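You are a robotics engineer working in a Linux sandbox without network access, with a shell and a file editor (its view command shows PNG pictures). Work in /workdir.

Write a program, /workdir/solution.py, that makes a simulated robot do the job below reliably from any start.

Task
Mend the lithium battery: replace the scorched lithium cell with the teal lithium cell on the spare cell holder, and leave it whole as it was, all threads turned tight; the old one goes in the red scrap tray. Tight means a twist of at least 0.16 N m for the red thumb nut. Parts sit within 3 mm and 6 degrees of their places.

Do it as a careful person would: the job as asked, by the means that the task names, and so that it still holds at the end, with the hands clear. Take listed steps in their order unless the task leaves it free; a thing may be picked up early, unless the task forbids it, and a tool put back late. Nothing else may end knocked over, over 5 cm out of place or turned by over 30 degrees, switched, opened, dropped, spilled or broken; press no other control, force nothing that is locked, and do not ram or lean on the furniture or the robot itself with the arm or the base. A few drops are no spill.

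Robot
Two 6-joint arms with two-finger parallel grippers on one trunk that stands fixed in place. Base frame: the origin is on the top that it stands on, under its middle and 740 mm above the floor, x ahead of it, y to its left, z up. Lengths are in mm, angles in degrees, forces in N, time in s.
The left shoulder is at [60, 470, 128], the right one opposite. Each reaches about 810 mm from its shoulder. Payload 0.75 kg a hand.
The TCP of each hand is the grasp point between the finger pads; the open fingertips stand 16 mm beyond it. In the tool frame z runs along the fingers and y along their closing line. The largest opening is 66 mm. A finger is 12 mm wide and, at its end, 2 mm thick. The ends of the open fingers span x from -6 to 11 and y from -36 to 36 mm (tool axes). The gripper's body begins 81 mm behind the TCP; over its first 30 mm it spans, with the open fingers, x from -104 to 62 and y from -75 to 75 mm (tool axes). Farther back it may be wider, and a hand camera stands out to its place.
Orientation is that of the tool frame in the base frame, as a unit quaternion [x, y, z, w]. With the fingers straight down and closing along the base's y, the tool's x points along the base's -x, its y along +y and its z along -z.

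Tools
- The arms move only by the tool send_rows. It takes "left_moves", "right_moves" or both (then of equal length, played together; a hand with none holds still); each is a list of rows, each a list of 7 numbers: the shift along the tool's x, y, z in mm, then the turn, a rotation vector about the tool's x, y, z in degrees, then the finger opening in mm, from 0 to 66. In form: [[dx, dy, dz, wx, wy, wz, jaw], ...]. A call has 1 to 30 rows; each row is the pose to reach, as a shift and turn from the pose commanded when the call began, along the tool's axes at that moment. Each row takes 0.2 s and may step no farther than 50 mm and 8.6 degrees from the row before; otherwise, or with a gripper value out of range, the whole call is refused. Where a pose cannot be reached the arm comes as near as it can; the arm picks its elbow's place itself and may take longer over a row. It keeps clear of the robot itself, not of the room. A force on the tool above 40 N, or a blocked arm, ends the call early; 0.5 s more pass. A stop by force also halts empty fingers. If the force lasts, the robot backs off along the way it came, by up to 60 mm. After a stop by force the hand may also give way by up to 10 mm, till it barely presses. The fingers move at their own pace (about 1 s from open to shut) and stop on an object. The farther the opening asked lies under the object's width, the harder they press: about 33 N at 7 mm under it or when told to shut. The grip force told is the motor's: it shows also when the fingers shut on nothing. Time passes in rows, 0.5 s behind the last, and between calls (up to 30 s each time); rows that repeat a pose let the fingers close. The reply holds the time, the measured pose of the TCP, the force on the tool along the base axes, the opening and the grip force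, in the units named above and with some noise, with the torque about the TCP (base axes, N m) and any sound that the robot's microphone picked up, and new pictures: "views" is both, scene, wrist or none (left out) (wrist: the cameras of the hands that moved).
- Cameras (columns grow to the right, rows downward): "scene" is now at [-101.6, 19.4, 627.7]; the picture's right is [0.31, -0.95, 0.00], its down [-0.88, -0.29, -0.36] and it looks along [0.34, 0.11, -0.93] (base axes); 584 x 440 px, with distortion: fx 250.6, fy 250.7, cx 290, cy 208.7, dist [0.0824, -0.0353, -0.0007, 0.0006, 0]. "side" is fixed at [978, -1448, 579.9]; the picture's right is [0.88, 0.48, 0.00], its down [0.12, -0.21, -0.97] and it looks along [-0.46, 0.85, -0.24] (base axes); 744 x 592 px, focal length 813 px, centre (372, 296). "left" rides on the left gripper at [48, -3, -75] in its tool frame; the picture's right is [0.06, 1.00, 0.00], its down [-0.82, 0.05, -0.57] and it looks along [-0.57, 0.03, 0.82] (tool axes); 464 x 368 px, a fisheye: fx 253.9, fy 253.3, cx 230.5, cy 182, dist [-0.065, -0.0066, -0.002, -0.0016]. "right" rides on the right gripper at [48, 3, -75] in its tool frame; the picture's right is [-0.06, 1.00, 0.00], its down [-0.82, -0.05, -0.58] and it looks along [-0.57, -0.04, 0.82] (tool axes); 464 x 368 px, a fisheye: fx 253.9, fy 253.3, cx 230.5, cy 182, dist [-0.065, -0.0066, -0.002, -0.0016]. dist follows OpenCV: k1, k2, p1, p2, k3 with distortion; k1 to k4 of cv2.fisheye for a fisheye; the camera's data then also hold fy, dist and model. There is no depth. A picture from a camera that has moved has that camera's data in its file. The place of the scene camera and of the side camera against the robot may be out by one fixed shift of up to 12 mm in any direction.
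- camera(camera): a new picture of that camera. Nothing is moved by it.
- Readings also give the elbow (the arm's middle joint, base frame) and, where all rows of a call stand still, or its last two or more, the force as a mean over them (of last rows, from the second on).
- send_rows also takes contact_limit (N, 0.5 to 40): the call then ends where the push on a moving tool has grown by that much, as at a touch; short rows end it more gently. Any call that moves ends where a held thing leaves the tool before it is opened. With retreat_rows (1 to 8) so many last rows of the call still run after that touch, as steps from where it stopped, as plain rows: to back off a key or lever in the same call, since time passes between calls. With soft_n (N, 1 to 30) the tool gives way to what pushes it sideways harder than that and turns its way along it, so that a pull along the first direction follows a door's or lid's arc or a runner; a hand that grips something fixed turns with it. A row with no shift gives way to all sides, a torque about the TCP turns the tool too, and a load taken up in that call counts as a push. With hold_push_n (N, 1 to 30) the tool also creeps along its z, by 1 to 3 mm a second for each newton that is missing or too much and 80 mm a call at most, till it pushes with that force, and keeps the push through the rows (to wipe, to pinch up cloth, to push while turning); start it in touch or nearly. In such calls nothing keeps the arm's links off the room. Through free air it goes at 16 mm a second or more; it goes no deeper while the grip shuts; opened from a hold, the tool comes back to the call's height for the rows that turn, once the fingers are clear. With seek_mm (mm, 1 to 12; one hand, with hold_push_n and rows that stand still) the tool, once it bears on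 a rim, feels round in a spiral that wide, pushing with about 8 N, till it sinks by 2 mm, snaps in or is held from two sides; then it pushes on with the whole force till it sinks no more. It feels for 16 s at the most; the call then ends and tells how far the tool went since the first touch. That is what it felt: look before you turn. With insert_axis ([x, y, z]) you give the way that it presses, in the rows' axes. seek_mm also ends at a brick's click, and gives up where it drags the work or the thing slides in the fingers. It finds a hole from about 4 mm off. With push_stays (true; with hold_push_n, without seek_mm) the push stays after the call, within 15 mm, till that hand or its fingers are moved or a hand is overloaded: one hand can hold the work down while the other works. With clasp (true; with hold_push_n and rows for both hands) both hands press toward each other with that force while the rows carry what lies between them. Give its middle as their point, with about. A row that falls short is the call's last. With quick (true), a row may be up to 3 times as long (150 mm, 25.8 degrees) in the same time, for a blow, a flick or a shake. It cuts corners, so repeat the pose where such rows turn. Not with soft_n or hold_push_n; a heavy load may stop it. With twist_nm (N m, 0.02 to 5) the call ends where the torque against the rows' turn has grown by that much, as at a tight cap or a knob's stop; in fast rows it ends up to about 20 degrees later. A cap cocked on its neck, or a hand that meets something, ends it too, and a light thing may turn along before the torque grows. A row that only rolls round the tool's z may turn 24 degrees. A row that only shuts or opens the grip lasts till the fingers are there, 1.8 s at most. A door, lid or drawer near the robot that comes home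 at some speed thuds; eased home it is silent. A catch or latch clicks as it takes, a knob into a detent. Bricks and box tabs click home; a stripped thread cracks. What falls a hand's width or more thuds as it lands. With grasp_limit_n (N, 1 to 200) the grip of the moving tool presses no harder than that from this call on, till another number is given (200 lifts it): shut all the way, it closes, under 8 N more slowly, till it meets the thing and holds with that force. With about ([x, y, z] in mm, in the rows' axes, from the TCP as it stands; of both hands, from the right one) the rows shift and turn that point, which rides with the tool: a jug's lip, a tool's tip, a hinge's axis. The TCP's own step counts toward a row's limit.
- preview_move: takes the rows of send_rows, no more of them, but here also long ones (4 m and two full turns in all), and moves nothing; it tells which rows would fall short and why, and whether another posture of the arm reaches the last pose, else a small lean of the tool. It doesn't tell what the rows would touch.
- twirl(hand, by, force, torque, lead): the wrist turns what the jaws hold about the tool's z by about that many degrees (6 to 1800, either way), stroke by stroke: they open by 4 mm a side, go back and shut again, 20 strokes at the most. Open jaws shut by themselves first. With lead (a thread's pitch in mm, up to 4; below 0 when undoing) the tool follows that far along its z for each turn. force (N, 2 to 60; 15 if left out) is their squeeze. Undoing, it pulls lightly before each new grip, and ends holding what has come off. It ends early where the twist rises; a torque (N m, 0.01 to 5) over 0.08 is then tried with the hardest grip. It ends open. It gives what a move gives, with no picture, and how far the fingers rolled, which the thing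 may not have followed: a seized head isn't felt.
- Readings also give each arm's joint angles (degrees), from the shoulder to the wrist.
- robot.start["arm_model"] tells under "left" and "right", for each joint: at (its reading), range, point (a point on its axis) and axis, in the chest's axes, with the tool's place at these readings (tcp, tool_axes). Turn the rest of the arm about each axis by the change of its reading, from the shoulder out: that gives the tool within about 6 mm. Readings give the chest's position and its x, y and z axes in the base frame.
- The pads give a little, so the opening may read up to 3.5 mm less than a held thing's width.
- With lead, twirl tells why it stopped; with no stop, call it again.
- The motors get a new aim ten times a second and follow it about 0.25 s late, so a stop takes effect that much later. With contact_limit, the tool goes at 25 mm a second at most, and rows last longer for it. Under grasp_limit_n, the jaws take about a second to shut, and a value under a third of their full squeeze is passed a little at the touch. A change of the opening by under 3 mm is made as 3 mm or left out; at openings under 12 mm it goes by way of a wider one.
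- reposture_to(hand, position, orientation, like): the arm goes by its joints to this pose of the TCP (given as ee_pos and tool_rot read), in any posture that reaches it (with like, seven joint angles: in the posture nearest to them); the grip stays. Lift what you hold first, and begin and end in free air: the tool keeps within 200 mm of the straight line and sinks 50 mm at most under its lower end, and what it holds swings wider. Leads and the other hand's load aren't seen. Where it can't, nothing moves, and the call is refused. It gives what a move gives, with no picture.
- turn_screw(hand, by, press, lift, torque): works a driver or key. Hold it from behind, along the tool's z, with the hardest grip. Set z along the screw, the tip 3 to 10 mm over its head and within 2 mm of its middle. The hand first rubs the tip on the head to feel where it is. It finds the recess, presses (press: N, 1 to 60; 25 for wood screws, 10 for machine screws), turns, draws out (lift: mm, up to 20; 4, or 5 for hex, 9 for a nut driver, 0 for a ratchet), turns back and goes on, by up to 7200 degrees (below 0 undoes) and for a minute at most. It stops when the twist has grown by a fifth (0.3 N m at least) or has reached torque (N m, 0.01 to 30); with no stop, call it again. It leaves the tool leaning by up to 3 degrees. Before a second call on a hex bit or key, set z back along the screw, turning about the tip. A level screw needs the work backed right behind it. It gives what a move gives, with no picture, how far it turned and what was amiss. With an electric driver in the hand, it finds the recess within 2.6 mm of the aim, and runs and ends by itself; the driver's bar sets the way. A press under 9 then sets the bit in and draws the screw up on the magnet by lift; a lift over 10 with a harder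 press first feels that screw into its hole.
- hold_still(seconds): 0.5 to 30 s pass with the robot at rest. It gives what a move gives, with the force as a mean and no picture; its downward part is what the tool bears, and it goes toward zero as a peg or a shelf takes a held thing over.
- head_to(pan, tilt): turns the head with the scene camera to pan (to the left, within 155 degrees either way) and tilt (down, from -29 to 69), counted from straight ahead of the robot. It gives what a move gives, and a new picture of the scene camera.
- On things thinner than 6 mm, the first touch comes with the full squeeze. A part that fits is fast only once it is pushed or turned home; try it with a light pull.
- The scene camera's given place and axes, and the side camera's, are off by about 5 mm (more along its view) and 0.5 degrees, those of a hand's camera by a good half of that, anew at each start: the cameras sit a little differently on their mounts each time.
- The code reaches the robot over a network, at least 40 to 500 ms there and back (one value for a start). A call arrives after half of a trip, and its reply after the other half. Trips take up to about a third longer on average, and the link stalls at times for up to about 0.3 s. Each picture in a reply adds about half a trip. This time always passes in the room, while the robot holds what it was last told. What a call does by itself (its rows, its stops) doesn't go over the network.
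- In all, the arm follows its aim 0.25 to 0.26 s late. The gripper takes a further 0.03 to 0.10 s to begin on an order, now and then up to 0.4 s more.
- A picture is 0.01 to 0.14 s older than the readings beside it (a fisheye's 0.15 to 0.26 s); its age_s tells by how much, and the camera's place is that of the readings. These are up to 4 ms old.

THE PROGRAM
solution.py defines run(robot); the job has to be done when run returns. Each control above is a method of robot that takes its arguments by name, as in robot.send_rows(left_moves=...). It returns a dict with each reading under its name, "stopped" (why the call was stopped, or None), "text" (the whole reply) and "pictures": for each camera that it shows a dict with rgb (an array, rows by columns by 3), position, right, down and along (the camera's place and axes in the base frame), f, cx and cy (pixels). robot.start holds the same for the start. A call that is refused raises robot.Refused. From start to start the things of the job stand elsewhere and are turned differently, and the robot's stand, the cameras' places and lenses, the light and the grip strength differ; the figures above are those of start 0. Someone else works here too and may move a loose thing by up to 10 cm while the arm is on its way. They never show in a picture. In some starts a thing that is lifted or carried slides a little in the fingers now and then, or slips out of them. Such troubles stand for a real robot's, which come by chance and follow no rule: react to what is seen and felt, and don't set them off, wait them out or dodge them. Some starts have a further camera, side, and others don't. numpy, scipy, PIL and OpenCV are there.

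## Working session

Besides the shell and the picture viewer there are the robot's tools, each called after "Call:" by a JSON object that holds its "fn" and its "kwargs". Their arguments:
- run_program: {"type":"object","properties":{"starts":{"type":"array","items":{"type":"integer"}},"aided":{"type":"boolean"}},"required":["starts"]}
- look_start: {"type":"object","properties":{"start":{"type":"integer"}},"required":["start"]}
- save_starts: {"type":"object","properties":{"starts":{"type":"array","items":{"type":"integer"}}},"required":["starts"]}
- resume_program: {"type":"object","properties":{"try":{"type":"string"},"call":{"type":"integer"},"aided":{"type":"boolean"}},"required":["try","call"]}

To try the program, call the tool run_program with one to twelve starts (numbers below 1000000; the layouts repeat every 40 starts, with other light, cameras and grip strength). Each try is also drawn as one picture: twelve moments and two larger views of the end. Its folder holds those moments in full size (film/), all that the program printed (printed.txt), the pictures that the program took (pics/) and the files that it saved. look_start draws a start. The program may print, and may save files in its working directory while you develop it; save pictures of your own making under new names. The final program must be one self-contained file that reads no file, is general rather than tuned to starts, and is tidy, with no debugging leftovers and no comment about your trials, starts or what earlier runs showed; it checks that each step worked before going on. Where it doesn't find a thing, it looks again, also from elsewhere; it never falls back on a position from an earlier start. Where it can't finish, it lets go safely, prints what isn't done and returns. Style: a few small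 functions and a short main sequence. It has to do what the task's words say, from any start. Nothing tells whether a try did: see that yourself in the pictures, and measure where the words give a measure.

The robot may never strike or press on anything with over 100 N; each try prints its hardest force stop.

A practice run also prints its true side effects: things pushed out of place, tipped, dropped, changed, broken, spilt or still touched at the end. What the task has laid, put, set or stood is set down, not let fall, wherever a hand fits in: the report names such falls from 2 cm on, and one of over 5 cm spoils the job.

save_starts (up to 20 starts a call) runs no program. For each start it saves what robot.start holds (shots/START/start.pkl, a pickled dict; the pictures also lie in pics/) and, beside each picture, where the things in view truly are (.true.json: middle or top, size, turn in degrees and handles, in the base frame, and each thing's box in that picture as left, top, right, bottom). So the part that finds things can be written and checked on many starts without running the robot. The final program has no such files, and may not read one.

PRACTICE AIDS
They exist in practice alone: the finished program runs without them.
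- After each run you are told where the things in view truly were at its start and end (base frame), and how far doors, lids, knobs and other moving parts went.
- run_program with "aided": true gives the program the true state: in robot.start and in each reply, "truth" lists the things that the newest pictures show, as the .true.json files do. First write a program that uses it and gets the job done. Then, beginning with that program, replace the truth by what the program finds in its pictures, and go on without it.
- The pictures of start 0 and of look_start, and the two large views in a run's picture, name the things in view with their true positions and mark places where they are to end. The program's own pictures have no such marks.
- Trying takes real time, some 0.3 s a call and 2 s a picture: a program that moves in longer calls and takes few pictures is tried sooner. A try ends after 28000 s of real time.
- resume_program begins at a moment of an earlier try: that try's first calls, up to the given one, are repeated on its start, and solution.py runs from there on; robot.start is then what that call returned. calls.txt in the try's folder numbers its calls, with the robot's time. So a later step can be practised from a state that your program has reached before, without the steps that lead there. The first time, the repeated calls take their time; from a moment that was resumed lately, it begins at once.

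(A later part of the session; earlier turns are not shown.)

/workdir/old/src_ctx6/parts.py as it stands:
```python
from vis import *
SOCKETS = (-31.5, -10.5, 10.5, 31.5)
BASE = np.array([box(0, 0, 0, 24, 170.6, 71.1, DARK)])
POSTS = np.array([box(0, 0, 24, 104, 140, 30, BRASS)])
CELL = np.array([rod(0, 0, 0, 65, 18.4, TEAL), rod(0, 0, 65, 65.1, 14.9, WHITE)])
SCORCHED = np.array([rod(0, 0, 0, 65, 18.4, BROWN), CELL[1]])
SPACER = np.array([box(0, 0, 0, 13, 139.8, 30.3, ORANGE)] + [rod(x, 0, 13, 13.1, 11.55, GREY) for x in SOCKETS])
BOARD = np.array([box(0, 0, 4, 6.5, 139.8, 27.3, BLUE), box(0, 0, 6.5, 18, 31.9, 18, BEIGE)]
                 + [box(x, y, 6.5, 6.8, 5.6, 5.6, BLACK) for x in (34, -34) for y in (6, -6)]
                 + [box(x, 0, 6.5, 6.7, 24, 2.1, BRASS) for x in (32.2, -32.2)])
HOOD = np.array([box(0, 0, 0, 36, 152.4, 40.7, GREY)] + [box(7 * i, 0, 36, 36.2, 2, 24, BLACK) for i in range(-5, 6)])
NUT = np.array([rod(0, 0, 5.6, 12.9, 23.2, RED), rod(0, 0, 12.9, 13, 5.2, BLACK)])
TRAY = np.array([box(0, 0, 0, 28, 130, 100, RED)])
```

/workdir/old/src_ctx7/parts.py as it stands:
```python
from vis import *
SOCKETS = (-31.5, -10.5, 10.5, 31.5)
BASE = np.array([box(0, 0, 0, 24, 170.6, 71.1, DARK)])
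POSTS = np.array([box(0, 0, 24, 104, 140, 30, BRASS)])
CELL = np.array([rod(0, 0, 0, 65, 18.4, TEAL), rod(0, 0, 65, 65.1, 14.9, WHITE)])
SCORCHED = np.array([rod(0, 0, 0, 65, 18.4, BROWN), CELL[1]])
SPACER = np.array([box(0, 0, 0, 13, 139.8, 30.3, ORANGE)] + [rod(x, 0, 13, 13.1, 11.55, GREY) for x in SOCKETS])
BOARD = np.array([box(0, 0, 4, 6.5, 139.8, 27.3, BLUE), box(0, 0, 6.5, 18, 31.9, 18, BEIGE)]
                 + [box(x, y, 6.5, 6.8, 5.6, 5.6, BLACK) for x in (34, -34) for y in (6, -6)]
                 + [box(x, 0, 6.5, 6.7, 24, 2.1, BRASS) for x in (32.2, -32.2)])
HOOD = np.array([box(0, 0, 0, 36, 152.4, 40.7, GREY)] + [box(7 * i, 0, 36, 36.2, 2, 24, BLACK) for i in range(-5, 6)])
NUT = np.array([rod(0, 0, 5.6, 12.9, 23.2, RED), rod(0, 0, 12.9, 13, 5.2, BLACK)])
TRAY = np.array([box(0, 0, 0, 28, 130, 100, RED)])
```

```bash
cd /workdir; cat src/job.py
```

```text
from arm import *
# ---------------------------------------------------------------- the things of the job

BODY = np.r_[grid([-104, -60, -20, 20, 62], [-75, -38, 0, 38, 75], [-81]), grid([62], [0], [-62, -140, -200]),
             grid([-130], [-25, 25], [-135])]
FINGERS = np.array([(x, side * y, z) for side in (1, -1) for x, y, z in ((2, 2, 16), (2, 14, -10), (2, 40, -45))])
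LYING = pose((32.5, 0, 9), (0, -90, 0))
REVERSED = pose((0, 0, 65), (180, 0, 0))
ACROSS = pose((9, 0, 38), (0, 90, 0)) @ DOWN
ASLANT = pose((10.5, 0, 56), (0, 60, 0)) @ DOWN @ flat(yaw=180)
THREAD_START, OVER_POSTS = 100.3, 114


class Part:
    """A thing with its pose T, which is None while it sits at its seat in the battery.

    Its foot meets guides at the heights of the gates. It is taken at grip above the foot, where it has that width."""

    def __init__(self, name, shape, seat=(0, 0, 0), gates=(), grip=0, width=0, play=18):
        self.name, self.shape, self.seat, self.T = name, shape, pose(seat), None
        self.gates, self.grip, self.width, self.opening = gates, grip, width, width + play
        self.round, self.is_cell = shape[0, 0] > 0, shape is CELL
        self.least_match = .3 if self.is_cell else .5

    def lies(self):
        return self.T is not None and self.T[2, 2] < .5

    def look(self, T):
        """Its shape as it shows in a pose: a lying cell is lit along its side, and its ends mirror the bench."""
        if T[2, 2] > .5:
            return self.shape
        ends = [rod(0, 0, z, z + .1, 15.5, BENCH) for z in (-.1, 65)]
        return np.array([rod(0, 0, 0, 65, 17.5, 1.35 * self.shape[0, 7:])] + ends)

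    def grasps(self):
        """Poses of the tool, in the part's frame, in which it can be taken from above."""
        if self.lies():
            return [ACROSS, REVERSED @ ACROSS]
        yaws = range(0, 360, 20 if self.round and self.T is not None else 180)
        return [flat(0, 0, self.grip, yaw) @ DOWN for yaw in yaws]


class Workplace:
    """Where everything is, and the ways of finding that out."""

    def __init__(self, robot):
        self.robot, self.arms, self.offset = robot, [Arm(robot, side) for side in ('left', 'right')], np.eye(4)
        *self.cells, self.spare = [Part('cell', CELL, (x, 0, 8), (73, 24, 16), 54, 18) for x in (*SOCKETS, 0)]
        self.spare.name = 'spare cell'
        self.hood = Part('hood', HOOD, (0, 0, 60), (104, 68), 32, 41)
        self.layers = [Part('spacer', SPACER, (0, 0, 64), (104, 72), 19, 30),
                       Part('board', BOARD, (0, 0, 73), (104, 81), 25, 18, play=7), self.hood]
        self.nuts = [Part('nut', NUT, (x, 0, 96), (104,), 19.5, 23, play=11) for x in (60, -60)]
        self.parts = self.cells + self.layers + self.nuts
        self.battery, self.tray, self.shunned = Part('battery', BASE), Part('tray', TRAY), []
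        self.restack()

    def stack(self, without=None):
        seated = [part for part in self.parts if part.T is None and part is not without]
        return np.vstack([BASE] + [shifted(part.shape, part.seat[:3, 3]) for part in seated])

    def restack(self):
        self.battery.shape = self.stack()

    def place(self, part):
        return self.battery.T @ part.seat if part.T is None else part.T

    def loose(self):
        """Everything that is known to stand on the bench by itself."""
        things = {self.battery, self.tray, self.spare, *self.parts} - {arm.held for arm in self.arms}
        return [thing for thing in things if thing.T is not None]

    def bodies(self):
        return [(thing.shape, thing.T) for thing in self.loose()]

    def nearest(self, T):
        return min(self.arms, key=lambda arm: arm.excess(T[:3, 3]))

    def travel(self, arm, goal):
        self.clear_away(arm)
        arm.travel(goal)

    def clear_away(self, but=None):
        for arm in self.arms:
            if arm is not but and norm(gap(arm.home, arm.T)) > 60:
                arm.travel(arm.home)

    def rate(self, arm, goal, roll=0):
        """How good a pose of the tool is: much room round the hand, and the wrist near this roll."""
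        q = arm.joints_for(goal)
        if q is None or arm.joints_for(arm.within_reach(raised(goal, 35), FOLDED)) is None:
            return -999
        return min(self.bench.room(apply(goal, BODY)), 30) - abs(q[[3, 5]] - [0, roll]).sum() / 15

    def facing(self, arm, T, height, yaws=range(0, 360, 30)):
        """The place of T, turned by whichever of the yaws suits the hand that high above it."""
        options = [flat(*T[:2, 3], 0, yaw_of(T) + yaw) for yaw in yaws]
        return max(options, key=lambda option: self.rate(arm, arm.within_reach(raised(option, height) @ DOWN, FOLDED)))

    def look_at(self, arm, T, height, back):
        """A picture from the hand's camera, taken that far back from a place along its x, or as near as can be."""
        eye = arm.within_reach(flat(*T[:2, 3], height, yaw_of(T)) @ pose((48 - back, 0, 0)), FOLDED) @ pose((-48, 0, 0))
        arm.jaw = 0 if arm.held else 66
        self.travel(arm, flat(*eye[:3, 3], bearing(T[:3, 3] - eye[:3, 3])) @ pose((48, 0, 0)) @ DOWN)
        return arm.view()

    def survey(self, pan=0):
        """Maps the bench from the scene camera, with the arms out of its way."""
        self.clear_away()
        view = View(self.robot.head_to(pan=pan, tilt=66)['pictures']['scene'])
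        view.T = self.offset @ view.T
        posts = [] if self.battery.T is None else [(POSTS, self.battery.T)]
        self.bench = Bench(view, self.bodies() + posts)
        REC.notes.append(('survey', len(REC.log) - 1, view.T, [(thing.shape, thing.T) for thing in self.loose()]))  #DEV
        return view

    def guesses(self, view, thing, allowed=True):
        """Score and likeliest pose in a picture for each way in which a thing can rest."""
        allowed = allowed & (self.bench.space[..., -1] > 0)
        for other in self.loose():
            if other is not thing:
                allowed &= covered(apply(other.T, corners(other.shape))) == 0
        rests = ((np.eye(4), 45), (LYING, 12)) if thing.is_cell else ((np.eye(4), 16),)
        return [find(view, thing.shape, rest, ring, allowed) for rest, ring in rests]

    def sightings(self, thing):
        """Where the scene camera takes a thing to be, likeliest pose first, for each turn of the head."""
        for pan in (0, 35, -35):
            view = self.survey(pan)
            guesses = sorted(self.guesses(view, thing), key=lambda guess: -guess[0])
            print('scene', thing.name, [(round(float(s), 2), T[:3, 3]) for s, T in guesses])  #DEV
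            if guesses[0][0] > (.15 if thing.round else .5):
                yield [T if thing.round else view.settle(thing.shape, T, 24, 90)[1] for _, T in guesses]

    def confirm(self, thing, near, hints=()):
        """Looks for a thing round a place with a hand's camera, and notes its pose if it is there."""
        arm = self.nearest(near)
        REC.tag = 'confirm ' + thing.name  #DEV
        view = self.look_at(arm, self.facing(arm, near, 230), 230, 65)
        guesses = [(score, T) for score, T in self.guesses(view, thing, norm(MAP - near[:2, 3]) < 130) if score > .35]
        guesses += [(.3, T) for T in hints if T[2, 2] > .5]
        fits = [(score, *self.settle(arm, view, thing, T, 25)) for score, T in guesses]
        print('   confirm', thing.name, [(round(float(s), 2), round(float(m), 2), T[:3, 3]) for s, m, T in fits], REC.brief(thing.name, near))  #DEV
        fits = [(score + match, T) for score, match, T in fits if match > thing.least_match]
        if fits:
            T = best(fits)[1]
            turned = not thing.round and T[:3, 0] @ (T if thing is self.tray else self.place(thing))[:3, 0] < 0
            thing.T = T @ flat(yaw=180 * turned)
            self.restack()
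        return bool(fits)

    def search(self, thing):
        """Finds a thing anywhere on the bench: from the head first, then by going over it with the hands."""
        if any(self.confirm(thing, hints[0], hints) for hints in self.sightings(thing)):
            return
        last = (self.battery.T if thing.T is None else thing.T)[:2, 3]
        places = sorted(grid(range(0, 400, 110), range(-330, 331, 165)), key=lambda place: norm(place - last))
        places = [last] + [place for place in places if self.bench.room(np.array([[*place, 200]])) > 90]
        if not any(self.confirm(thing, flat(*place)) for place in places):
            raise Trouble('the %s is nowhere to be seen' % thing.name, thing)

    def settle(self, arm, view, thing, guess, reach):
        """Match and pose of a thing near the guess in a picture of the hand's camera."""
        shape, others = thing.look(guess), [(arm.held.shape, arm.T @ arm.hold)] if arm.held else []
        lies = guess[2, 2] < .5
        turn, rise = reach / 2 if lies or not thing.round else 0, .01 if lies or thing is self.battery else 2
        fits = [view.settle(shape, guess, reach * share, turn * share, others, rise) for share in (.25, 1)]
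        if thing is self.hood or thing is self.battery and self.hood.T is None:
            fits += [view.settle(shape, best(fits)[1] @ flat(slot), 0, turn, others, rise) for slot in (7, -7)]
        REC.notes.append(('fit', len(REC.log) - 1, shape, guess, best(fits)[1], reach, turn, others, best(fits)[0]))  #DEV
        return best(fits)

    def sight(self, arm, part, reach):
        """Corrects the pose of a part, or of the battery that it sits in, from the hand's camera."""
        thing = self.battery if part.T is None else part
        REC.tag = 'sight %s %d' % (part.name, reach)  #DEV
        match, T = self.settle(arm, arm.view(), thing, thing.T, reach)
        print('  ', REC.tag, thing.name, gap(T, thing.T)[[0, 1, 2, 5]], '%.2f' % match)  #DEV
        if match < thing.least_match:
            raise Trouble('the %s is not where it was' % thing.name, thing)
        thing.T = T

    def check_hold(self, arm):
        """Measures how the held part sits in the fingers; tells whether that could be seen."""
        def fit(slide):
            tool = arm.T @ to_pose(slide)
            return view.fit(part.look(guess), tool @ arm.hold, tool, 3, 1, [5, 2, 4, 2, 5, 2], self.bodies())

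        REC.tag = 'hold ' + arm.held.name  #DEV
        part, view, guess = arm.held, arm.view(), arm.T @ arm.hold
        match, T = fit(np.zeros(6))
        if match < .55:
            slid = best(map(fit, grid([-6, 0, 6], [0], span(12, 6), [0], span(15, 15), [0])))
            print('   slid %.2f %.2f' % (match, slid[0]), to_vector(inv(guess) @ slid[1]))  #DEV
            match, T = best([(match, T), (slid[0] - .1, slid[1])])
        before, after = (view.pixels(apply(inv(view.T) @ P, corners(part.shape))) for P in (guess, T))
        print('  ', REC.tag, to_vector(inv(guess) @ T), 'z %.1f' % (inv(arm.T) @ T)[2, 3], '%.2f' % match, arm.width, 'px %.1f' % norm(after - before).max(), REC.off(part, T))  #DEV
        REC.notes.append(('hold', len(REC.log) - 1, part.look(guess), guess, T, self.bodies(), match))  #DEV
        if match > .45 and norm(after - before).max() > 1.2:
            arm.hold = inv(arm.T) @ T
        return match > .45

    def find_plus_end(self, arm):
        """Tells by its pale ring whether the near end of a cell held across is the plus end, and notes which is."""
        REC.tag = 'ends'  #DEV
        view, near = arm.view(), arm.hold if arm.hold[0, 2] > 0 else arm.hold @ REVERSED
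        ring = view.sample(view.pixels(apply(inv(arm.mount) @ near, grid([0], [-5.7, 5.7], 65 + span(2, .25)))))
        redness = tint(ring)[:, 0].reshape(2, -1).max(1).min() - np.median(tint(view.image[view.mask > 0])[:, 0])
        print('   redness %.2f' % redness)  #DEV
        arm.hold = near if redness > .03 else near @ REVERSED

    def check_seat(self, arm, part):
        """Makes sure that a part sits in its place in the battery."""
        self.sight(arm, part, 30 if part in self.nuts else 6)
        REC.tag = 'seat ' + part.name  #DEV
        view, seat, others = arm.view(), self.place(part), [(self.stack(without=part), self.battery.T)]
        starts = [raised(seat, height) for height in (0, 7, 14)]
        match, T = best(view.fit(part.shape, start, start, 3, 0, [3, 3, 3, 1, 2, 2], others) for start in starts)
        print('  ', REC.tag, to_vector(inv(seat) @ T), '%.2f' % match, REC.off(part, T))  #DEV
        REC.notes.append(('hold', len(REC.log) - 1, part.shape, seat, T, others, match))  #DEV
        if match < .5 or norm(gap(T, seat)[:3]) > 3:
            raise Trouble('the %s does not sit in its place' % part.name)

    def calibrate(self, arm, doubt):
        """Learns an arm's errors by looking at the battery from several sides."""
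        arm.find_mount()
        guess, sights, shape, slack = self.battery.T, [], self.battery.shape, [30, 30, 10, 4, 4, 8]
        heading = yaw_of(self.facing(arm, guess, 200, (0, 180)))
        for swing, height, back in ((0, 206, 67), (0, 161, 57), (60, 196, 37), (-60, 196, 37), (0, 246, 105)):
            REC.tag = 'cal'  #DEV
            view = self.look_at(arm, flat(*self.battery.T[:3, 3], heading + swing), height, back)
            reach, turn = (12, 4) if sights else (45, 10)
            T = view.fit(shape, self.battery.T, raised(self.battery.T, 100), reach, turn, slack)[1]
            if not sights:
                tilts = grid(span(4.5, 4.5), span(4.5, 4.5), [0])
                tilted = [T @ pose((0, 0, 100), tilt) @ pose((0, 0, -100)) for tilt in tilts]
                T = best(view.fit(shape, T, raised(T, 100), 3, 1, slack) for T in tilted)[1]
            match, T = view.fit(shape, T, T, 0, 0, slack)
            print('   cal', to_vector(inv(self.battery.T) @ T), '%.2f' % match)  #DEV
            sights.append((arm.q, inv(view.T) @ T, view.weight))
            if match < .5:
                raise Trouble('the battery is not where it was')
            self.battery.T, miss = arm.calibrate(sights, guess, doubt)
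        print(arm.side, arm.errors, '%.2f' % miss)  #DEV
        if miss > 1.2:
            raise Trouble('the views of the battery do not agree')

    def prepare(self):
        """Finds the battery, brings the arms and the scene camera to agree on it, and finds the tray and the spare."""
        self.battery.T = self.spot_battery()
        for arm, doubt in zip(sorted(self.arms, key=lambda arm: arm.excess(self.battery.T[:3, 3])), (20, 2)):
            self.calibrate(arm, doubt)
        self.offset = pose(self.battery.T[:3, 3] - self.spot_battery()[:3, 3]) @ self.offset
        print('offset', self.offset[:3, 3])  #DEV
        if norm(self.offset[:3, 3]) > 30:
            self.offset = np.eye(4)
            raise Trouble('the battery is not where it was')
        self.search(self.tray)
        self.search(self.spare)

    def spot_battery(self):
        for T, in self.sightings(self.battery):
            return raised(T, -T[2, 3])
        raise Trouble('the battery is nowhere to be seen')


# ---------------------------------------------------------------- handling
< truncated lines 268-328 >
...6)

    def take(self, arm, part, grasps=None):
        """Closes the fingers on a part and draws it straight up, off its guides."""
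        lean = self.approach(arm, part, grasps or part.grasps())
        T = self.unscrew(arm, part) if part in self.nuts and part.T is None else self.place(part)
        arm.grip(0)
        if abs(arm.width - part.width) > 5:
            raise Trouble('the fingers have missed the %s' % part.name, None if part.T is None else part)
        height = part.gates[0] + 8 if part.T is None else T[2, 3] + 25
        part.T, arm.held, arm.hold = T, part, inv(arm.T) @ T
        self.restack()
        self.draw_up(arm, height)
        self.check_hold(arm)
        if lean:
            raise Trouble('the %s has to be taken again with the hand upright' % part.name)

    def bring(self, part, target):
        """Gets a part into a hand that reaches the target too, by way of the bench if need be; gives that arm."""
        if part is self.spare and part.lies():
            self.stand_up(part)
        places = np.array([self.place(part)[:3, 3] + [0, 0, part.grip + (80 if part.T is None else 30)], target])
        arm = min(self.arms, key=lambda arm: arm.excess(places).max())
        if arm.excess(places).max() > 0:
            giver, arm = sorted(self.arms, key=lambda arm: arm.excess(places[0]))
            self.survey()
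            self.take(giver, part)
            self.park(giver, arm)
        self.take(arm, part)
        return arm

    def let_go(self, arm, part, T):
        part.T, arm.held = T, None
        self.restack()
        arm.grip(part.opening)
        arm.step(arm.within_reach(raised(arm.T, 32)), 10)

    def set_down(self, arm, T):
        """Puts what an arm holds into a pose on the bench; a place where that fails is not tried again."""
        if T is None:
            raise Trouble('there is no room to put the %s down' % arm.held.name)
        self.shunned.append(T[:3, 3])
        self.travel(arm, T @ inv(arm.hold))
        arm.move(raised(T, 20) @ inv(arm.hold), 4)
        self.check_hold(arm)
        arm.move(raised(T, 6) @ inv(arm.hold), 2.5, 8)
        arm.step(raised(T, -1) @ inv(arm.hold), 3)
        self.let_go(arm, arm.held, T)
        self.shunned.pop()

    def park(self, *arms, upright=False):
        """Sets down what the first of the arms holds, where all of them reach it."""
        arm, part = arms[0], arms[0].held
        rest = LYING if part.lies() and not upright else np.eye(4)
        self.set_down(arm, self.spot(arms, part, rest, [inv(arm.hold)])[1])
        self.sight(arm, part, 8)

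    def stand_up(self, cell):
        """Lays a lying cell where the slanted hand gets at its plus end, and stands it on the other."""
        arm = self.nearest(cell.T)
        self.survey()
        self.take(arm, cell)
        self.find_plus_end(arm)
        self.set_down(arm, self.spot([arm], cell, LYING, [ASLANT, inv(arm.hold)])[1])
        self.take(arm, cell, [ASLANT])
        self.park(arm, upright=True)

    def lower(self, arm, seat, bottom):
        """Lowers the held part past its gates to the bottom; tells whether it got there."""
        def goal(height):
            return raised(seat, height - arm.held.seat[2, 3]) @ inv(arm.hold)

        def height():
            return -gap(goal(0), arm.T)[2]

        slack = 4.5
        for gate in arm.held.gates:
            if height() > gate + 4:
                arm.move(goal(gate + 4), .8, 6)
            before = to_vector(inv(seat) @ arm.T @ arm.hold)[:2]  #DEV
            aim = max(gate - 9, bottom - 1)
            for _ in range(3):
                free = arm.step(goal(aim), 2)
                print('   gate', gate, before, to_vector(inv(seat) @ arm.T @ arm.hold)[[0, 1, 5]], 'at %.1f' % height(), REC.z(arm))  #DEV
                if not free or height() < (gate + aim) / 2 - .5:
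                    break
            if height() > (gate + aim) / 2:
                slack = 1
                break
        self.check_hold(arm)
        return height() < bottom + slack

    def feel_hood(self, arm):
        """Measures how far down the held nut reaches by touching the hood below it."""
        start, ray, top = arm.T, arm.hold[:3, 3] - arm.mount[:3, 3], arm.held.seat[2, 3]
        for height, stride in ((4, 6), (-3.5, 2)):
            arm.step(raised(start, top + height - (start @ arm.hold)[2, 3]), stride)
        print('   feel %.1f' % ((arm.T @ arm.hold)[2, 3] - top))  #DEV
        arm.hold = pose(ray / ray[2] * ((arm.T @ arm.hold)[2, 3] + .3 - top)) @ arm.hold
        arm.step(start, 6)

    def insert(self, part, bottom):
        """Brings a part over the battery and down its guides until its foot is at the bottom; gives the arm."""
        def above(aside=(0, 0, 0)):
            over = raised(part.seat, OVER_POSTS - part.seat[2, 3])
            return arm.within_reach(self.battery.T @ pose(aside) @ over @ inv(arm.hold))

        arm = self.bring(part, apply(self.battery.T, [*part.seat[:2, 3], OVER_POSTS + min(part.grip, 28)]))
        is_nut, asides = part in self.nuts, [(0, side * 3.5 * part.shape[0, 5], 0) for side in (1, -1)]
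        if part.round:
            yaws, roll = (range(0, 360, 20), -120) if is_nut else ((0, 180), 0)
            seats = [flat(*part.seat[:3, 3], yaw - yaw_of(inv(arm.hold))) for yaw in yaws]
            part.seat = max(seats, key=lambda seat: self.rate(arm, self.battery.T @ seat @ inv(arm.hold), roll))
            asides = [(-part.seat[0, 3] / 2 if is_nut else -30 * (part.seat @ inv(arm.hold))[0, 0], 0, 0)]
        aside = max(asides, key=lambda aside: self.rate(arm, above(aside)))
        self.travel(arm, above(aside))
        self.sight(arm, self.battery, 25)
        for nudge in ((0, 0), (0, 0), (0, 0), (1.2, 0), (-1.2, 0), (0, 1.2), (0, -1.2)):
            arm.move(above(aside), 3)
            self.sight(arm, self.battery, 6)
            if not self.check_hold(arm) or abs(gap(above(), arm.T)[3:5]).max() > 25:
                raise Trouble('the %s has shifted in the fingers' % part.name)
            if is_nut:
                self.feel_hood(arm)
            arm.move(above(), 2)
            if self.lower(arm, self.battery.T @ part.seat @ flat(*nudge), bottom):
                return arm
            self.draw_up(arm, OVER_POSTS)
        raise Trouble('the %s does not go into its place' % part.name)

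    def regrip(self, arm, nut, T, sense, depth=0):
        """Winds the open hand back and sets it round the nut near T, by depth off its axis; gives the nut's pose."""
        arm.roll(-sense * arm.leeway(-sense), nut.opening, views='wrist')
        REC.tag = 'stroke'  #DEV
        match, seen = best(arm.view().settle(NUT, T, reach, 0) for reach in (3, 8))
        if match < .45:
            raise Trouble('the nut is not between the fingers', self.battery)
        print('   stroke', sense, depth, 'off', gap(seen, T)[:3], 'z %.1f m %.2f' % (seen[2, 3], match), REC.nut(T))  #DEV
        T = flat(*(seen if depth or norm(gap(seen, T)[:2]) > 2.5 else T)[:2, 3], seen[2, 3], yaw_of(arm.T))
        self.battery.T = flat(*gap(T, self.place(nut))[:2]) @ self.battery.T
        goal = T @ flat(depth, 0, nut.grip) @ DOWN
        if norm(gap(goal, arm.T)[:3]) > 2:
            arm.move(goal, 1.3)
        return T

    def unscrew(self, arm, nut):
        """Turns a nut until it has risen off its thread; gives its pose."""
        T, total, rises = self.place(nut), 0, []
        while total < 4500:
            T = self.regrip(arm, nut, T, -1)
            start = arm.q[5]
            arm.roll(-arm.leeway(-1), 0)
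            total += max(start - arm.q[5], 90)
            rises.append(T[2, 3] - nut.seat[2, 3])
            if total > 2200 and rises[-1] > (2.8 if rises[-1] - rises[-3] > .5 else 1.5):
                return T
        raise Trouble('the nut does not come off')

    def screw_down(self, arm, nut, T, snug):
        """Runs the nut at T down in long strokes and, once it is snug, tightens it in the middle of the pads."""
        drags = [.06, .07]
        for _ in range(20):
            T = self.regrip(arm, nut, T, 1, 2.5 * snug)
            if snug:
                twist = arm.tighten(np.median(drags))
                if twist > 1.25 * TIGHT:
                    return
                snug = twist > TIGHT * .6
            else:
                snug = not arm.roll(arm.leeway(1), 0, 15, PRESS, twist_nm=.15) or arm.twist() > np.median(drags) + .07
                drags += [] if snug else [arm.twist()]
                print('      turned to %.0f w %.1f twist %.2f' % (arm.q[5], arm.width, arm.twist()))  #DEV
        raise Trouble('the nut does not come tight')

    # ------------------------------------------------------------ steps

    def remove(self, part):
        """Takes a part off the battery, with the arm that has the best reach and room for it."""
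        def merit(arm):
            excess = arm.excess(self.place(part)[:3, 3] * [1, 1, 0] + [0, 0, OVER_POSTS + 28])
            room = self.spot([arm], part, np.eye(4), part.grasps()[:1])[0] if excess < 0 else -999
            return min(room, 12) - excess / 20

        if part.T is None:
            self.survey()
            arm = max(self.arms, key=merit)
            self.take(arm, part)
            self.park(arm)

    def pick_out(self):
        """Finds the scorched cell in the opened battery."""
        arm = self.nearest(self.battery.T)
        view, greens = self.look_at(arm, self.facing(arm, self.battery.T, 150, (90, -90)), 150, 93), []
        match, T = self.settle(arm, view, self.battery, self.battery.T, 25)
        for cell in self.cells:
            pixels = view.pixels(apply(inv(view.T) @ T @ cell.seat, grid([-3, 0, 3], [0], [25, 35, 45])))
            greens.append(-np.median(tint(view.sample(pixels))[:, 0]))
        print('greens', np.array(greens), '%.2f' % match)  #DEV
        if match < .33 or np.sort(greens)[1] - min(greens) < .3:
            raise Trouble('no cell looks scorched', self.battery)
        self.old = self.cells[int(np.argmin(greens))]
        self.old.name, self.old.shape, self.spare.seat = 'scorched cell', SCORCHED, self.old.seat
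        self.parts.insert(0, self.spare)
        self.restack()

    def look_into_tray(self, arm):
        """Corrects the pose of the tray; tells whether something lies in it."""
        view = self.look_at(arm, self.facing(arm, self.tray.T, 190), 190, 45)
        self.sight(arm, self.tray, 30)
        pixels = view.pixels(apply(inv(view.T) @ self.tray.T, grid(span(54, 3), span(39, 3), [8])))
        print('   tray', np.mean((view.sample(pixels, likeness(view, RED))[:, 0] < .5) & view.shows(pixels)))  #DEV
        return np.mean((view.sample(pixels, likeness(view, RED))[:, 0] < .5) & view.shows(pixels)) > .03

    def scrap(self):
        """Lays the scorched cell into the tray."""
        self.survey()
        if self.old in self.loose() and self.look_into_tray(self.nearest(self.tray.T)):
            return
        arm = self.bring(self.old, self.tray.T[:3, 3] + [0, 0, 84])
        self.look_into_tray(arm)
        for slant in (55, 46, 37):
            spins = [flat(yaw=spin - yaw_of(inv(arm.hold))) for spin in (0, 180)]
            slanted = [pose((25, 0, 11.5), (0, -slant, 0)) @ spin for spin in spins]
            rests = [raised(LYING, 4)] if self.old.lies() else slanted
            poses = [self.tray.T @ flat(yaw=yaw) @ rest for yaw in range(0, 360, 15) for rest in rests]
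            rating, T = best((self.rate(arm, T @ inv(arm.hold)), T) for T in poses)
            print('   scrap rate %d %.1f' % (slant, rating))  #DEV
            if rating > 5:
                break
        self.set_down(arm, T)
        if not self.look_into_tray(arm):
            raise Trouble('the scorched cell is not in the tray', self.old)

    def refit(self, part):
        """Puts a cell or a layer into its place."""
        arm = self.insert(part, part.seat[2, 3])
        self.let_go(arm, part, None)
        self.check_seat(arm, part)

    def fasten(self, nut):
        """Starts a nut on its post, unless it is there already, and turns it tight."""
        if nut.T is None:
            arm = self.nearest(self.place(nut))
            self.approach(arm, nut, nut.grasps())
            self.screw_down(arm, nut, self.place(nut), snug=True)
        else:
            arm = self.insert(nut, THREAD_START)
            arm.roll(arm.leeway(1), 0, twist_nm=.2)
            arm.held, nut.T = None, None
            self.restack()
            self.screw_down(arm, nut, flat(*(arm.T @ arm.hold)[:3, 3]), snug=False)
        self.let_go(arm, nut, None)
        self.check_seat(arm, nut)

    def recover(self, lost):
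        """Frees and lifts the hands, and looks for what has gone astray."""
        for arm in self.arms:
            if arm.held and arm.held is lost:
                lost.T, arm.held = arm.T @ arm.hold, None
                if norm(gap(self.battery.T @ lost.seat, lost.T)[:2]) < 5:
                    lost.T, lost = None, None
                self.restack()
            if not arm.held and arm.T[2, 3] < 200:
                arm.grip(min(arm.width + 18, 66))
                arm.step(arm.within_reach(raised(arm.T, 45)), 10)
        self.free_hands()
        if lost:
            self.search(lost)

    def attempt(self, step, *arguments):
        """Does a step, trying again from the state that a failure leaves; tells whether it worked."""
        trouble = None
        for _ in range(5):
            try:
                if trouble:
                    self.recover(getattr(trouble, 'thing', None))
                step(*arguments)
                return True
            except (Trouble, self.robot.Refused) as error:
                print('Trouble:', error)
                print('   at call', REC.base + len(REC.log) - 1, 't=%.0f' % REC.last['time'])  #DEV
                trouble = error
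        return False

    def free_hands(self):
        """Sets down whatever is held, and takes the hands away."""
        for arm in self.arms:
            if arm.held:
                self.survey()
                self.park(arm)
        self.clear_away()


def steps(job):
    return ([('find the things', job.prepare)]
            + [('take off the ' + part.name, job.remove, part) for part in job.nuts + job.layers[::-1]]
            + [('find the scorched cell', job.pick_out), ('put it into the tray', job.scrap)]
            + [('fit the ' + part.name, job.refit, part) for part in [job.spare] + job.layers]
            + [('fasten the nut', job.fasten, nut) for nut in job.nuts[::-1]])


def run(robot):
    job = Job(robot)
    job, first = restore(robot, job)  #DEV
    todo = steps(job)
    todo = todo[first:]; count = len(steps(job))  #DEV
    while todo and job.attempt(*todo[0][1:]):
        todo.pop(0)
        state(job, count - len(todo), todo[0][0] if todo else 'end')  #DEV
    job.attempt(job.free_hands)
    print('Not done: ' + ', '.join(step[0] for step in todo) if todo else 'The battery is mended.')
```

```bash
cd /workdir; sed -n 262,345p src/job.py; cat src/scene.py; cat src/rec.py; cat mkres.py mk.py
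```

```text
        for T, in self.sightings(self.battery):
            return raised(T, -T[2, 3])
        raise Trouble('the battery is nowhere to be seen')


# ---------------------------------------------------------------- handling

class Job(Workplace):
    def spot(self, arms, part, rest, grasps):
        """Score and pose of a free place for the part, which the arms reach and the first serves with all grasps."""
        half = abs(apply(rest, corners(part.shape))).max(0)
        hand = np.r_[BODY, FINGERS + np.sign(FINGERS) * [0, part.opening / 2, 0]]
        footprint = grid(span(half[0], half[0] / 6), span(half[1], half[1]), [0])
        points = np.vstack([footprint] + [apply(rest @ grasp, hand) for grasp in grasps])
        options = grid(range(-140, 370, 12), span(400, 12), [0])
        for arm in arms:
            options = options[(arm.excess(options + [0, 0, 90]) < 0) & (norm(options[:, :2] - arm.shoulder) > 230)]
        for place in self.shunned:
            options = options[norm(options - place) > 60]
        yaws, away = np.arange(0, 360, 20), options[:, :2] - arms[0].shoulder
        room = np.stack([self.bench.room(options[:, None] + apply(flat(yaw=yaw), points)) for yaw in yaws], 1)
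        score = np.minimum(room, 26) - abs(wrap(yaws + yaw_of(rest @ grasps[0]) - bearing(away)[:, None])) / 40
        strain = np.interp(norm(away), [230, 275, 480, 580], [8, 4, 7.5, 15])
        score -= (norm(options - self.battery.T[:3, 3]) / 60 + strain)[:, None]
        for i, j in zip(*np.unravel_index(np.argsort(-score, None)[:1500], score.shape)):
            T = flat(*options[i], yaws[j]) @ rest
            if room[i, j] > 6 and all(arms[0].joints_for(T @ grasp, 12) is not None for grasp in grasps):
                print('   spot', part.name, arms[0].side, options[i], yaws[j], room[i, j], '%.1f' % score[i, j])  #DEV
                return score[i, j], T
        return -99, None

    def hover(self, arm, part, grasps):
        """Goes over a part; gives the best grasp, leaning just enough to miss the robot itself, and that lean."""
        places, arm.jaw = [self.place(part)] + [self.battery.T @ part.seat] * (part in self.layers), 66
        for grasp in sorted(grasps, key=lambda grasp: -sum(self.rate(arm, T @ grasp) for T in places))[:2]:
            self.travel(arm, self.place(part) @ grasp @ pose((25, 0, 0)))
            self.sight(arm, part, 25)
            for lean in (0, 15, -15, 32, -32):
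                leaning = grasp @ pose((-lean / 6, 0, 0), (0, lean, 0))
                body = apply(self.place(part) @ leaning, BODY)
                clear = not lean or self.bench.room(body) > -10 and body[:, 2].min() > 10
                if lean: print('   lean', lean, self.bench.room(body), body[:, 2].min())  #DEV
                if part.T is None or clear and arm.reaches(raised(part.T, -5) @ leaning):
                    return leaning, lean
        raise Trouble('the %s is out of reach' % part.name)

    def approach(self, arm, part, grasps):
        """Brings the open fingers round a part; gives the lean of the hand."""
        def goal(above):
            return raised(self.place(part), above) @ grasp

        grasp, lean = self.hover(arm, part, grasps)
        arm.jaw = part.opening
        arm.move(arm.within_reach(goal(32)), 2.5)
        self.sight(arm, part, 5)
        arm.move(goal(14), 1.5, 12)
        arm.move(goal(0), 1.5, 8)
        return lean

    def draw_up(self, arm, height):
        """Lifts the held part straight up until its foot is at that height."""
        start, foot = arm.T, (arm.T @ arm.hold)[2, 3]
        if arm.held is self.hood and 50 < foot < 70:
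            # The board can cling to the hood's sleeves; it comes loose slowly and has to do so on the posts.
            arm.step(raised(start, 72 - foot), 6)
            arm.rest(25, 25)
        arm.step(arm.within_reach(raised(start, height - foot)), 6)

    def take(self, arm, part, grasps=None):
        """Closes the fingers on a part and draws it straight up, off its guides."""
        lean = self.approach(arm, part, grasps or part.grasps())
        T = self.unscrew(arm, part) if part in self.nuts and part.T is None else self.place(part)
        arm.grip(0)
        if abs(arm.width - part.width) > 5:
            raise Trouble('the fingers have missed the %s' % part.name, None if part.T is None else part)
        height = part.gates[0] + 8 if part.T is None else T[2, 3] + 25
        part.T, arm.held, arm.hold = T, part, inv(arm.T) @ T
        self.restack()
        self.draw_up(arm, height)
        self.check_hold(arm)
        if lean:
            raise Trouble('the %s has to be taken again with the hand upright' % part.name)

    def bring(self, part, target):
from parts import *
# ---------------------------------------------------------------- the bench from above

MESH, MAST = 4, 45
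MAP = grid(np.arange(-260, 561, MESH), np.arange(-560, 561, MESH)).reshape(206, -1, 2)


def tint(rgb):
    r, g, b = np.moveaxis(np.log(np.maximum(rgb, 0) + 8.), -1, 0)
    return np.stack([r - g, b - g, (r + g + b) / 20], -1)


def likeness(view, colour):
    """How like the colour each pixel is (0 to 1), with the bench as the reference for white."""
    green = -tint(view.image)[..., :2].max(-1)
    low, high = np.percentile(green[view.mask > 0], [75, 95])
    balanced = view.image * BENCH / np.median(view.image[(green > low) & (green < high)], 0)
    scale = norm(tint(colour) - tint(GREY if colour == BENCH else BENCH))
    return np.float32(view.mask * np.clip(1.7 - 2 * norm(tint(balanced) - tint(colour)) / scale, 0, 1))


def from_above(view, image, height):
    points = apply(inv(view.T), np.dstack([MAP, np.full(MAP.shape[:2], height)]))
    return np.clip(view.sample(view.pixels(points), image)[..., 0], 0, 1) * (points[..., 2] > 0)


def marks(shape, rest, ring):
    """Groups of points, each with the colour that shows there when the shape rests on the bench."""
    groups = {}
    for index, solid in enumerate(shape):
        ticks = [np.linspace(-1, 1, int(h / 12) + 2) * (1 - 5 / max(h, 7)) for h in solid[4:7]]
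        points, above = solid[1:4] + solid[4:7] * grid(*ticks), shape[index + 1:]
        hidden = (abs(points[:, None, :2] - above[:, 1:3]) < above[:, 4:6] + 3).all(-1) & (above[:, 6] > 1)
        if solid[6] > 1:
            groups.setdefault(tuple(solid[7:]), []).extend(apply(rest, points[~hidden.any(1)]))
    half = abs(apply(rest, corners(shape))).max(0)[:2] + ring
    around = np.array([(x, y) for x, y in grid(span(1, .5), span(1, .5)) if max(abs(x), abs(y)) == 1]) * half
    groups[BENCH] = np.c_[around, 0 * around[:, 0]]
    return [(colour, np.array(points)) for colour, points in groups.items() if len(points)]


def find(view, shape, rest, ring, allowed=1):
    """Score (0 to 1) and likeliest pose of a shape that rests on the bench, by its colours."""
    groups, layers = marks(shape, rest, ring), {}
    for colour, points in groups:
        like = likeness(view, colour)
        layers.update({(colour, z): from_above(view, like, z) for z in set(points[:, 2].round())})
    found = []
    for yaw in range(0, 180, 10):
        score = allowed
        for colour, points in groups:
            cells = np.round(apply(flat(yaw=yaw), points)[:, :2] / MESH).astype(int)
            shares = [np.roll(layers[colour, z], -cell, (0, 1)) for cell, z in zip(cells, points[:, 2].round())]
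            score = score * np.mean(shares, 0) ** (1 / len(groups))
        score = cv2.GaussianBlur(score, (0, 0), .8)
        found.append((score.max(), flat(*MAP.reshape(-1, 2)[score.argmax()], 0, yaw) @ rest))
    return best(found)


def distance(mask):
    """How far each cell of the map lies inside the mask; below 0 outside it."""
    inside, outside = (cv2.distanceTransform(np.uint8(m), cv2.DIST_L2, 5) for m in (mask, ~mask))
    return MESH * (inside - outside)


def covered(points):
    """The cells of the map under the hull of the points."""
    cells = np.int32((points[:, :2] - MAP[0, 0]) / MESH + .5)[:, ::-1].copy()
    return cv2.fillConvexPoly(np.zeros(MAP.shape[:2], np.uint8), cv2.convexHull(cells), 1)


class Bench:
    """The free room over the bench; whatever is not known is taken to rise steeply from its outline."""

    def __init__(self, view, bodies):
        bare = np.uint8(cv2.medianBlur(from_above(view, likeness(view, BENCH), 0), 3) > .8)
        known, eye = np.zeros(bare.shape), view.T[:3, 3]
        for points in [apply(T, corners(solid[None])) for shape, T in bodies for solid in shape]:
            bare |= cv2.dilate(covered(eye + (points - eye) * eye[2] / (eye[2] - points[:, 2:])), np.ones((5, 5)))
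            known = np.maximum(known, covered(points) * points[:, 2].max())
        inside = distance(cv2.morphologyEx(bare, cv2.MORPH_OPEN, np.ones((7, 7))) == 0)
        height = np.maximum(known, np.interp(inside, [0, 20, 63], [0, 40, 300]))
        height[norm(MAP) < MAST] = 999
        self.space = np.stack([distance(height <= z) for z in range(0, 300, 5)], -1)

    def room(self, points):
        """How far the nearest of the points is, sideways, from anything that reaches its height."""
        cells = np.clip((points - [*MAP[0, 0], 5]) / [MESH, MESH, 5] + .5, 0, np.array(self.space.shape) - 1)
        return self.space[tuple(np.moveaxis(cells.astype(int), -1, 0))].min(-1)




import pickle as _pickle, traceback as _tb, base64 as _b64
np.set_printoptions(precision=1, suppress=True, linewidth=200)
class Recorder:
    def __init__(s, robot):
        s.r, s.start, s.Refused, s.log, s.notes = robot, robot.start, robot.Refused, [], []
        s.log.append(('start', {}, s.lean(robot.start))); s.tag = ''; s.last = robot.start; s.true = robot.start.get('truth', []); s.base = SAVED['call'] if SAVED else 0
    def lean(s, rep):
        rep = dict(rep)
        rep['pictures'] = {k: {a: (cv2.imencode('.png', b)[1] if a == 'rgb' else b) for a, b in p.items()} for k, p in rep.get('pictures', {}).items()}
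        return rep
    def brief(s, name, near=None):
        L = [t for t in s.true if name.replace('spare cell', 'teal').replace('scorched cell', 'scorched') in t['name'] and 'centre' in t]
        if not L: return ''
        t = min(L, key=lambda t: 0 if near is None else norm(np.array(t['centre'][:2]) - near[:2, 3]))
        return '%s %s y%s t%s' % (t['centre'][:2], t['foot_top_z'][0], t.get('yaw'), t.get('tilt'))
    def off(s, part, T):
        key = {'spare cell': 'teal', 'scorched cell': 'scorched', 'board': 'board', 'spacer': 'spacer', 'hood': 'hood', 'nut': 'nut', 'cell': 'teal'}[part.name]
        L = [t for t in s.true if key in t['name'] and 'centre' in t]
        if not L: return ''
        c = apply(T, [0, 0, corners(part.shape)[:, 2].max() / 2])
        t = min(L, key=lambda t: norm(np.array(t['centre'][:3]) - c))
        return 'true %s t%s/%.0f' % ((np.array(t['centre'][:3]) - c).round().astype(int), t.get('tilt'), np.degrees(np.arccos(min(1, T[2, 2]))))
    def z(s, arm):
        L = [t for t in s.last.get('truth', []) if 'centre' in t and 'foot_top_z' in t and arm.held.name.split()[-1] in t['name']]
        if not L: return ''
        t = min(L, key=lambda t: norm(np.array(t['centre']) - apply(arm.T @ arm.hold, arm.held.shape[0, 1:4])))
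        return 'true %d t%s' % (t['foot_top_z'][0], t.get('tilt'))
    def nut(s, T):
        N = [t for t in s.true if 'nut' in t['name']]; B = [t for t in s.true if 'base' in t['name']]
        if not N or not B: return ''
        n = min(N, key=lambda t: norm(np.array(t['centre'][:2]) - T[:2, 3])); b = B[0]
        return 'z%d rel %d tilt %d base %s %d' % (n['foot_top_z'][0], (b['yaw'] - n['yaw'] + 180) % 360 - 180, n['tilt'], b['centre'][:2], b['yaw'])
    def __getattr__(s, name):
        def call(**k):
            rep = getattr(s.r, name)(**k)
            s.log.append((name, k, s.lean(rep))); s.last = rep if 'time' in rep else s.last
            if rep.get('pictures') and 'truth' in rep: s.true = rep['truth']
            for l in rep['text'].split('\n'):
                if 'sound' in l or 'heard' in l or 'microphone' in l: print('   SOUND', l)
            return rep
        return call
def _freeze(x, parts):
    if isinstance(x, Part):
        if x not in parts: parts.append(x)
        return ('#part', parts.index(x))
    if isinstance(x, list): return [_freeze(y, parts) for y in x]
    return x
def _thaw(x, parts):
    if isinstance(x, tuple) and len(x) == 2 and isinstance(x[0], str) and x[0] == '#part': return parts[x[1]]
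    if isinstance(x, list): return [_thaw(y, parts) for y in x]
    return x
def state(job, index, name):
    parts = []
    d = dict(call=REC.base + len(REC.log) - 1, index=index, job={k: _freeze(v, parts) for k, v in job.__dict__.items() if k not in ('robot', 'arms', 'scene', 'bench')},
             arms=[{k: _freeze(v, parts) for k, v in a.__dict__.items() if k not in ('robot', 'reply')} for a in job.arms])
    d['parts'] = [p.__dict__ for p in parts]
    if hasattr(job, 'bench'): d['space'] = np.clip(job.bench.space, -120, 120).astype(np.int8)
    REC.notes.append(('state', len(REC.log) - 1, _pickle.dumps(d)))
    print('== %d %s call %d t=%.0f' % (index, name, d['call'], REC.last['time']))
def restore(robot, job):
    if not SAVED: return job, 0
    parts = [Part.__new__(Part) for _ in SAVED['parts']]
    for p, d in zip(parts, SAVED['parts']): p.__dict__.update(d)
    fresh = job.layers
    job.__dict__.update({k: _thaw(v, parts) for k, v in SAVED['job'].items()})
    job.hood = job.layers[2]
    for p, f in zip(job.layers, fresh): p.gates, p.grip, p.opening = f.gates, f.grip, f.opening
    for a, d in zip(job.arms, SAVED['arms']): a.__dict__.update({k: _thaw(v, parts) for k, v in d.items()})
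    if 'space' in SAVED: job.bench = Bench.__new__(Bench); job.bench.space = SAVED['space'].astype(np.float32)
    return job, SAVED['index']
import builtins as _bi
def print(*a, **k):
    with open('debug.txt', 'a') as f: _bi.print(*a, **k, file=f)
    if a and str(a[0]).startswith(('Trouble:', 'Not done', 'The battery is', 'CRASH')): _bi.print(*a)
_run = run
def run(robot):
    global REC
    REC = Recorder(robot)
    try:
        _run(REC)
    except BaseException:
        print('CRASH', _tb.format_exc()[-700:])
    finally:
        _pickle.dump((REC.log, REC.notes), open('log.pkl', 'wb'))
import sys,base64,zlib,os
from lg import *
if len(sys.argv)>1:
    n,s,index=map(int,sys.argv[1:4])
    log,notes=load(n,s)
    d=[d for d in (pickle.loads(x[2]) for x in notes if x[0]=='state') if d['index']==index][0]
    open('src/saved.py','w').write('import pickle as _p, base64 as _b, zlib as _z\nSAVED=_p.loads(_z.decompress(_b.b64decode(%r)))\n'%base64.b64encode(zlib.compress(pickle.dumps(d),9)).decode())
    print('resume',os.path.basename(rundir(n,s)),'call',d['call'])
else: open('src/saved.py','w').write('SAVED=None\n')
os.system('python3 mk.py geo vis parts scene arm job saved %s rec; python3 -m py_compile solution.py; wc -c solution.py'%os.environ.get('X',''))
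import sys,re
args=[a for a in sys.argv[1:] if a!='-final']; out=''
for f in args:
    s=open('/workdir/src/'+f+'.py').read()
    out+=re.sub(r'(?m)^from \w+ import \*\n','',s)
if '-final' in sys.argv: out=''.join(l for l in out.splitlines(True) if '#DEV' not in l).rstrip()+'\n'
open('/workdir/solution.py','w').write(out)
```

```bash
cd /workdir; cat src/geo.py src/parts.py; cat runs/055_start1031/printed.txt | tail -30; cat runs/055_start1028/printed.txt | tail -30
```

```text
"""Replaces the scorched cell of a lithium battery with the spare one.

The things are found by fitting their shapes to the pictures. The nuts, hood, board and spacer are taken off and put
down on free places, the cells are exchanged, and the battery is built up again and its nuts are turned tight.
Lengths are in mm, angles in degrees and torques in N m.
"""
import cv2
import numpy as np
from scipy.optimize import least_squares
from scipy.spatial.transform import Rotation


# ---------------------------------------------------------------- poses (4 x 4, mm and degrees)

def pose(place=(0, 0, 0), turn=(0, 0, 0)):
    T = np.eye(4)
    T[:3, :3] = cv2.Rodrigues(np.radians(np.array(turn, float)))[0]
    T[:3, 3] = place
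    return T


def flat(x=0, y=0, z=0, yaw=0):
    return pose((x, y, z), (0, 0, yaw))


def frame(place, axes):
    T = pose(place)
    T[:3, :3] = axes
    return T


def to_pose(v):
    return pose(v[:3], v[3:])


def to_vector(T):
    return np.r_[T[:3, 3], Rotation.from_matrix(T[:3, :3]).as_rotvec(degrees=True)]


def inv(T):
    return frame(-T[:3, :3].T @ T[:3, 3], T[:3, :3].T)


def apply(T, points):
    return np.asarray(points, float) @ T[:3, :3].T + T[:3, 3]


def gap(goal, T):
    """Shift and turn, along the base's axes, that take T to the goal."""
    return to_vector(frame(goal[:3, 3] - T[:3, 3], goal[:3, :3] @ T[:3, :3].T))


def yaw_of(T):
    """The turn about the vertical, by the y axis, which stays level in all poses used here."""
    return np.degrees(np.arctan2(-T[0, 1], T[1, 1]))


def bearing(v):
    return np.degrees(np.arctan2(v[..., 1], v[..., 0]))


def wrap(angle):
    return (angle + 180) % 360 - 180


def best(fits):
    """The pair of score and pose with the highest score."""
    return max(fits, key=lambda fit: fit[0])


def raised(T, height):
    return pose((0, 0, height)) @ T


def norm(v):
    return np.linalg.norm(v, axis=-1)


def unit(v):
    return v / (norm(v)[..., None] + 1e-9)


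def grid(*ranges):
    return np.stack(np.meshgrid(*ranges, indexing='ij'), -1).reshape(-1, len(ranges))


def span(half, step):
    return np.arange(-round(half / step), round(half / step) + 1) * step


from vis import *

# ---------------------------------------------------------------- the shapes of the things

SOCKETS = (-31.5, -10.5, 10.5, 31.5)
BASE = np.array([box(0, 0, 0, 24, 170.6, 71.1, DARK)])
POSTS = np.array([box(0, 0, 24, 104, 140, 30, BRASS)])
CELL = np.array([rod(0, 0, 0, 65, 18.4, TEAL), rod(0, 0, 65, 65.1, 14.9, WHITE)])
SCORCHED = np.array([rod(0, 0, 0, 65, 18.4, BROWN), CELL[1]])
SPACER = np.array([box(0, 0, 0, 13, 139.8, 30.3, ORANGE)] + [rod(x, 0, 13, 13.1, 11.55, GREY) for x in SOCKETS])
BOARD = np.array([box(0, 0, 4, 6.5, 139.8, 27.3, BLUE), box(0, 0, 6.5, 18, 31.9, 18, BEIGE)]
                 + [box(x, y, 6.5, 6.8, 5.6, 5.6, BLACK) for x in (34, -34) for y in (6, -6)]
                 + [box(x, 0, 6.5, 6.7, 24, 2.1, BRASS) for x in (32.2, -32.2)])
HOOD = np.array([box(0, 0, 0, 36, 152.4, 40.7, GREY)] + [box(7 * i, 0, 36, 36.2, 2, 24, BLACK) for i in range(-5, 6)])
NUT = np.array([rod(0, 0, 5.6, 12.9, 23.2, RED), rod(0, 0, 12.9, 13, 5.2, BLACK)])
TRAY = np.array([box(0, 0, 0, 28, 130, 100, RED)])


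Trouble: the spacer is not where it was
Trouble: the spacer has to be taken again with the hand upright
Trouble: the left arm cannot reach [  7. 209.  23.]
Trouble: there is no room to put the spacer down
Trouble: there is no room to put the spacer down
Trouble: there is no room to put the spacer down
Trouble: there is no room to put the spacer down
Trouble: there is no room to put the spacer down
Trouble: there is no room to put the spacer down
Trouble: there is no room to put the spacer down
Not done: fit the spacer, fit the board, fit the hood, fasten the nut, fasten the nut
Trouble: the left hand does not get to [235. 373. 330.]
Trouble: the left hand does not get to [235. 373. 330.]
Trouble: the left hand does not get to [235. 373. 330.]
Trouble: the left hand does not get to [235. 373. 330.]
Trouble: the left hand does not get to [235. 373. 330.]
Trouble: the left hand does not get to [235. 373. 330.]
Trouble: the left hand does not get to [235. 373. 330.]
Trouble: the left hand does not get to [235. 373. 330.]
Trouble: the left hand does not get to [235. 373. 330.]
Trouble: the left hand does not get to [235. 373. 330.]
Not done: find the things, take off the nut, take off the nut, take off the hood, take off the board, take off the spacer, find the scorched cell, put it into the tray, fit the spare cell, fit the spacer, fit the board, fit the hood, fasten the nut, fasten the nut
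```

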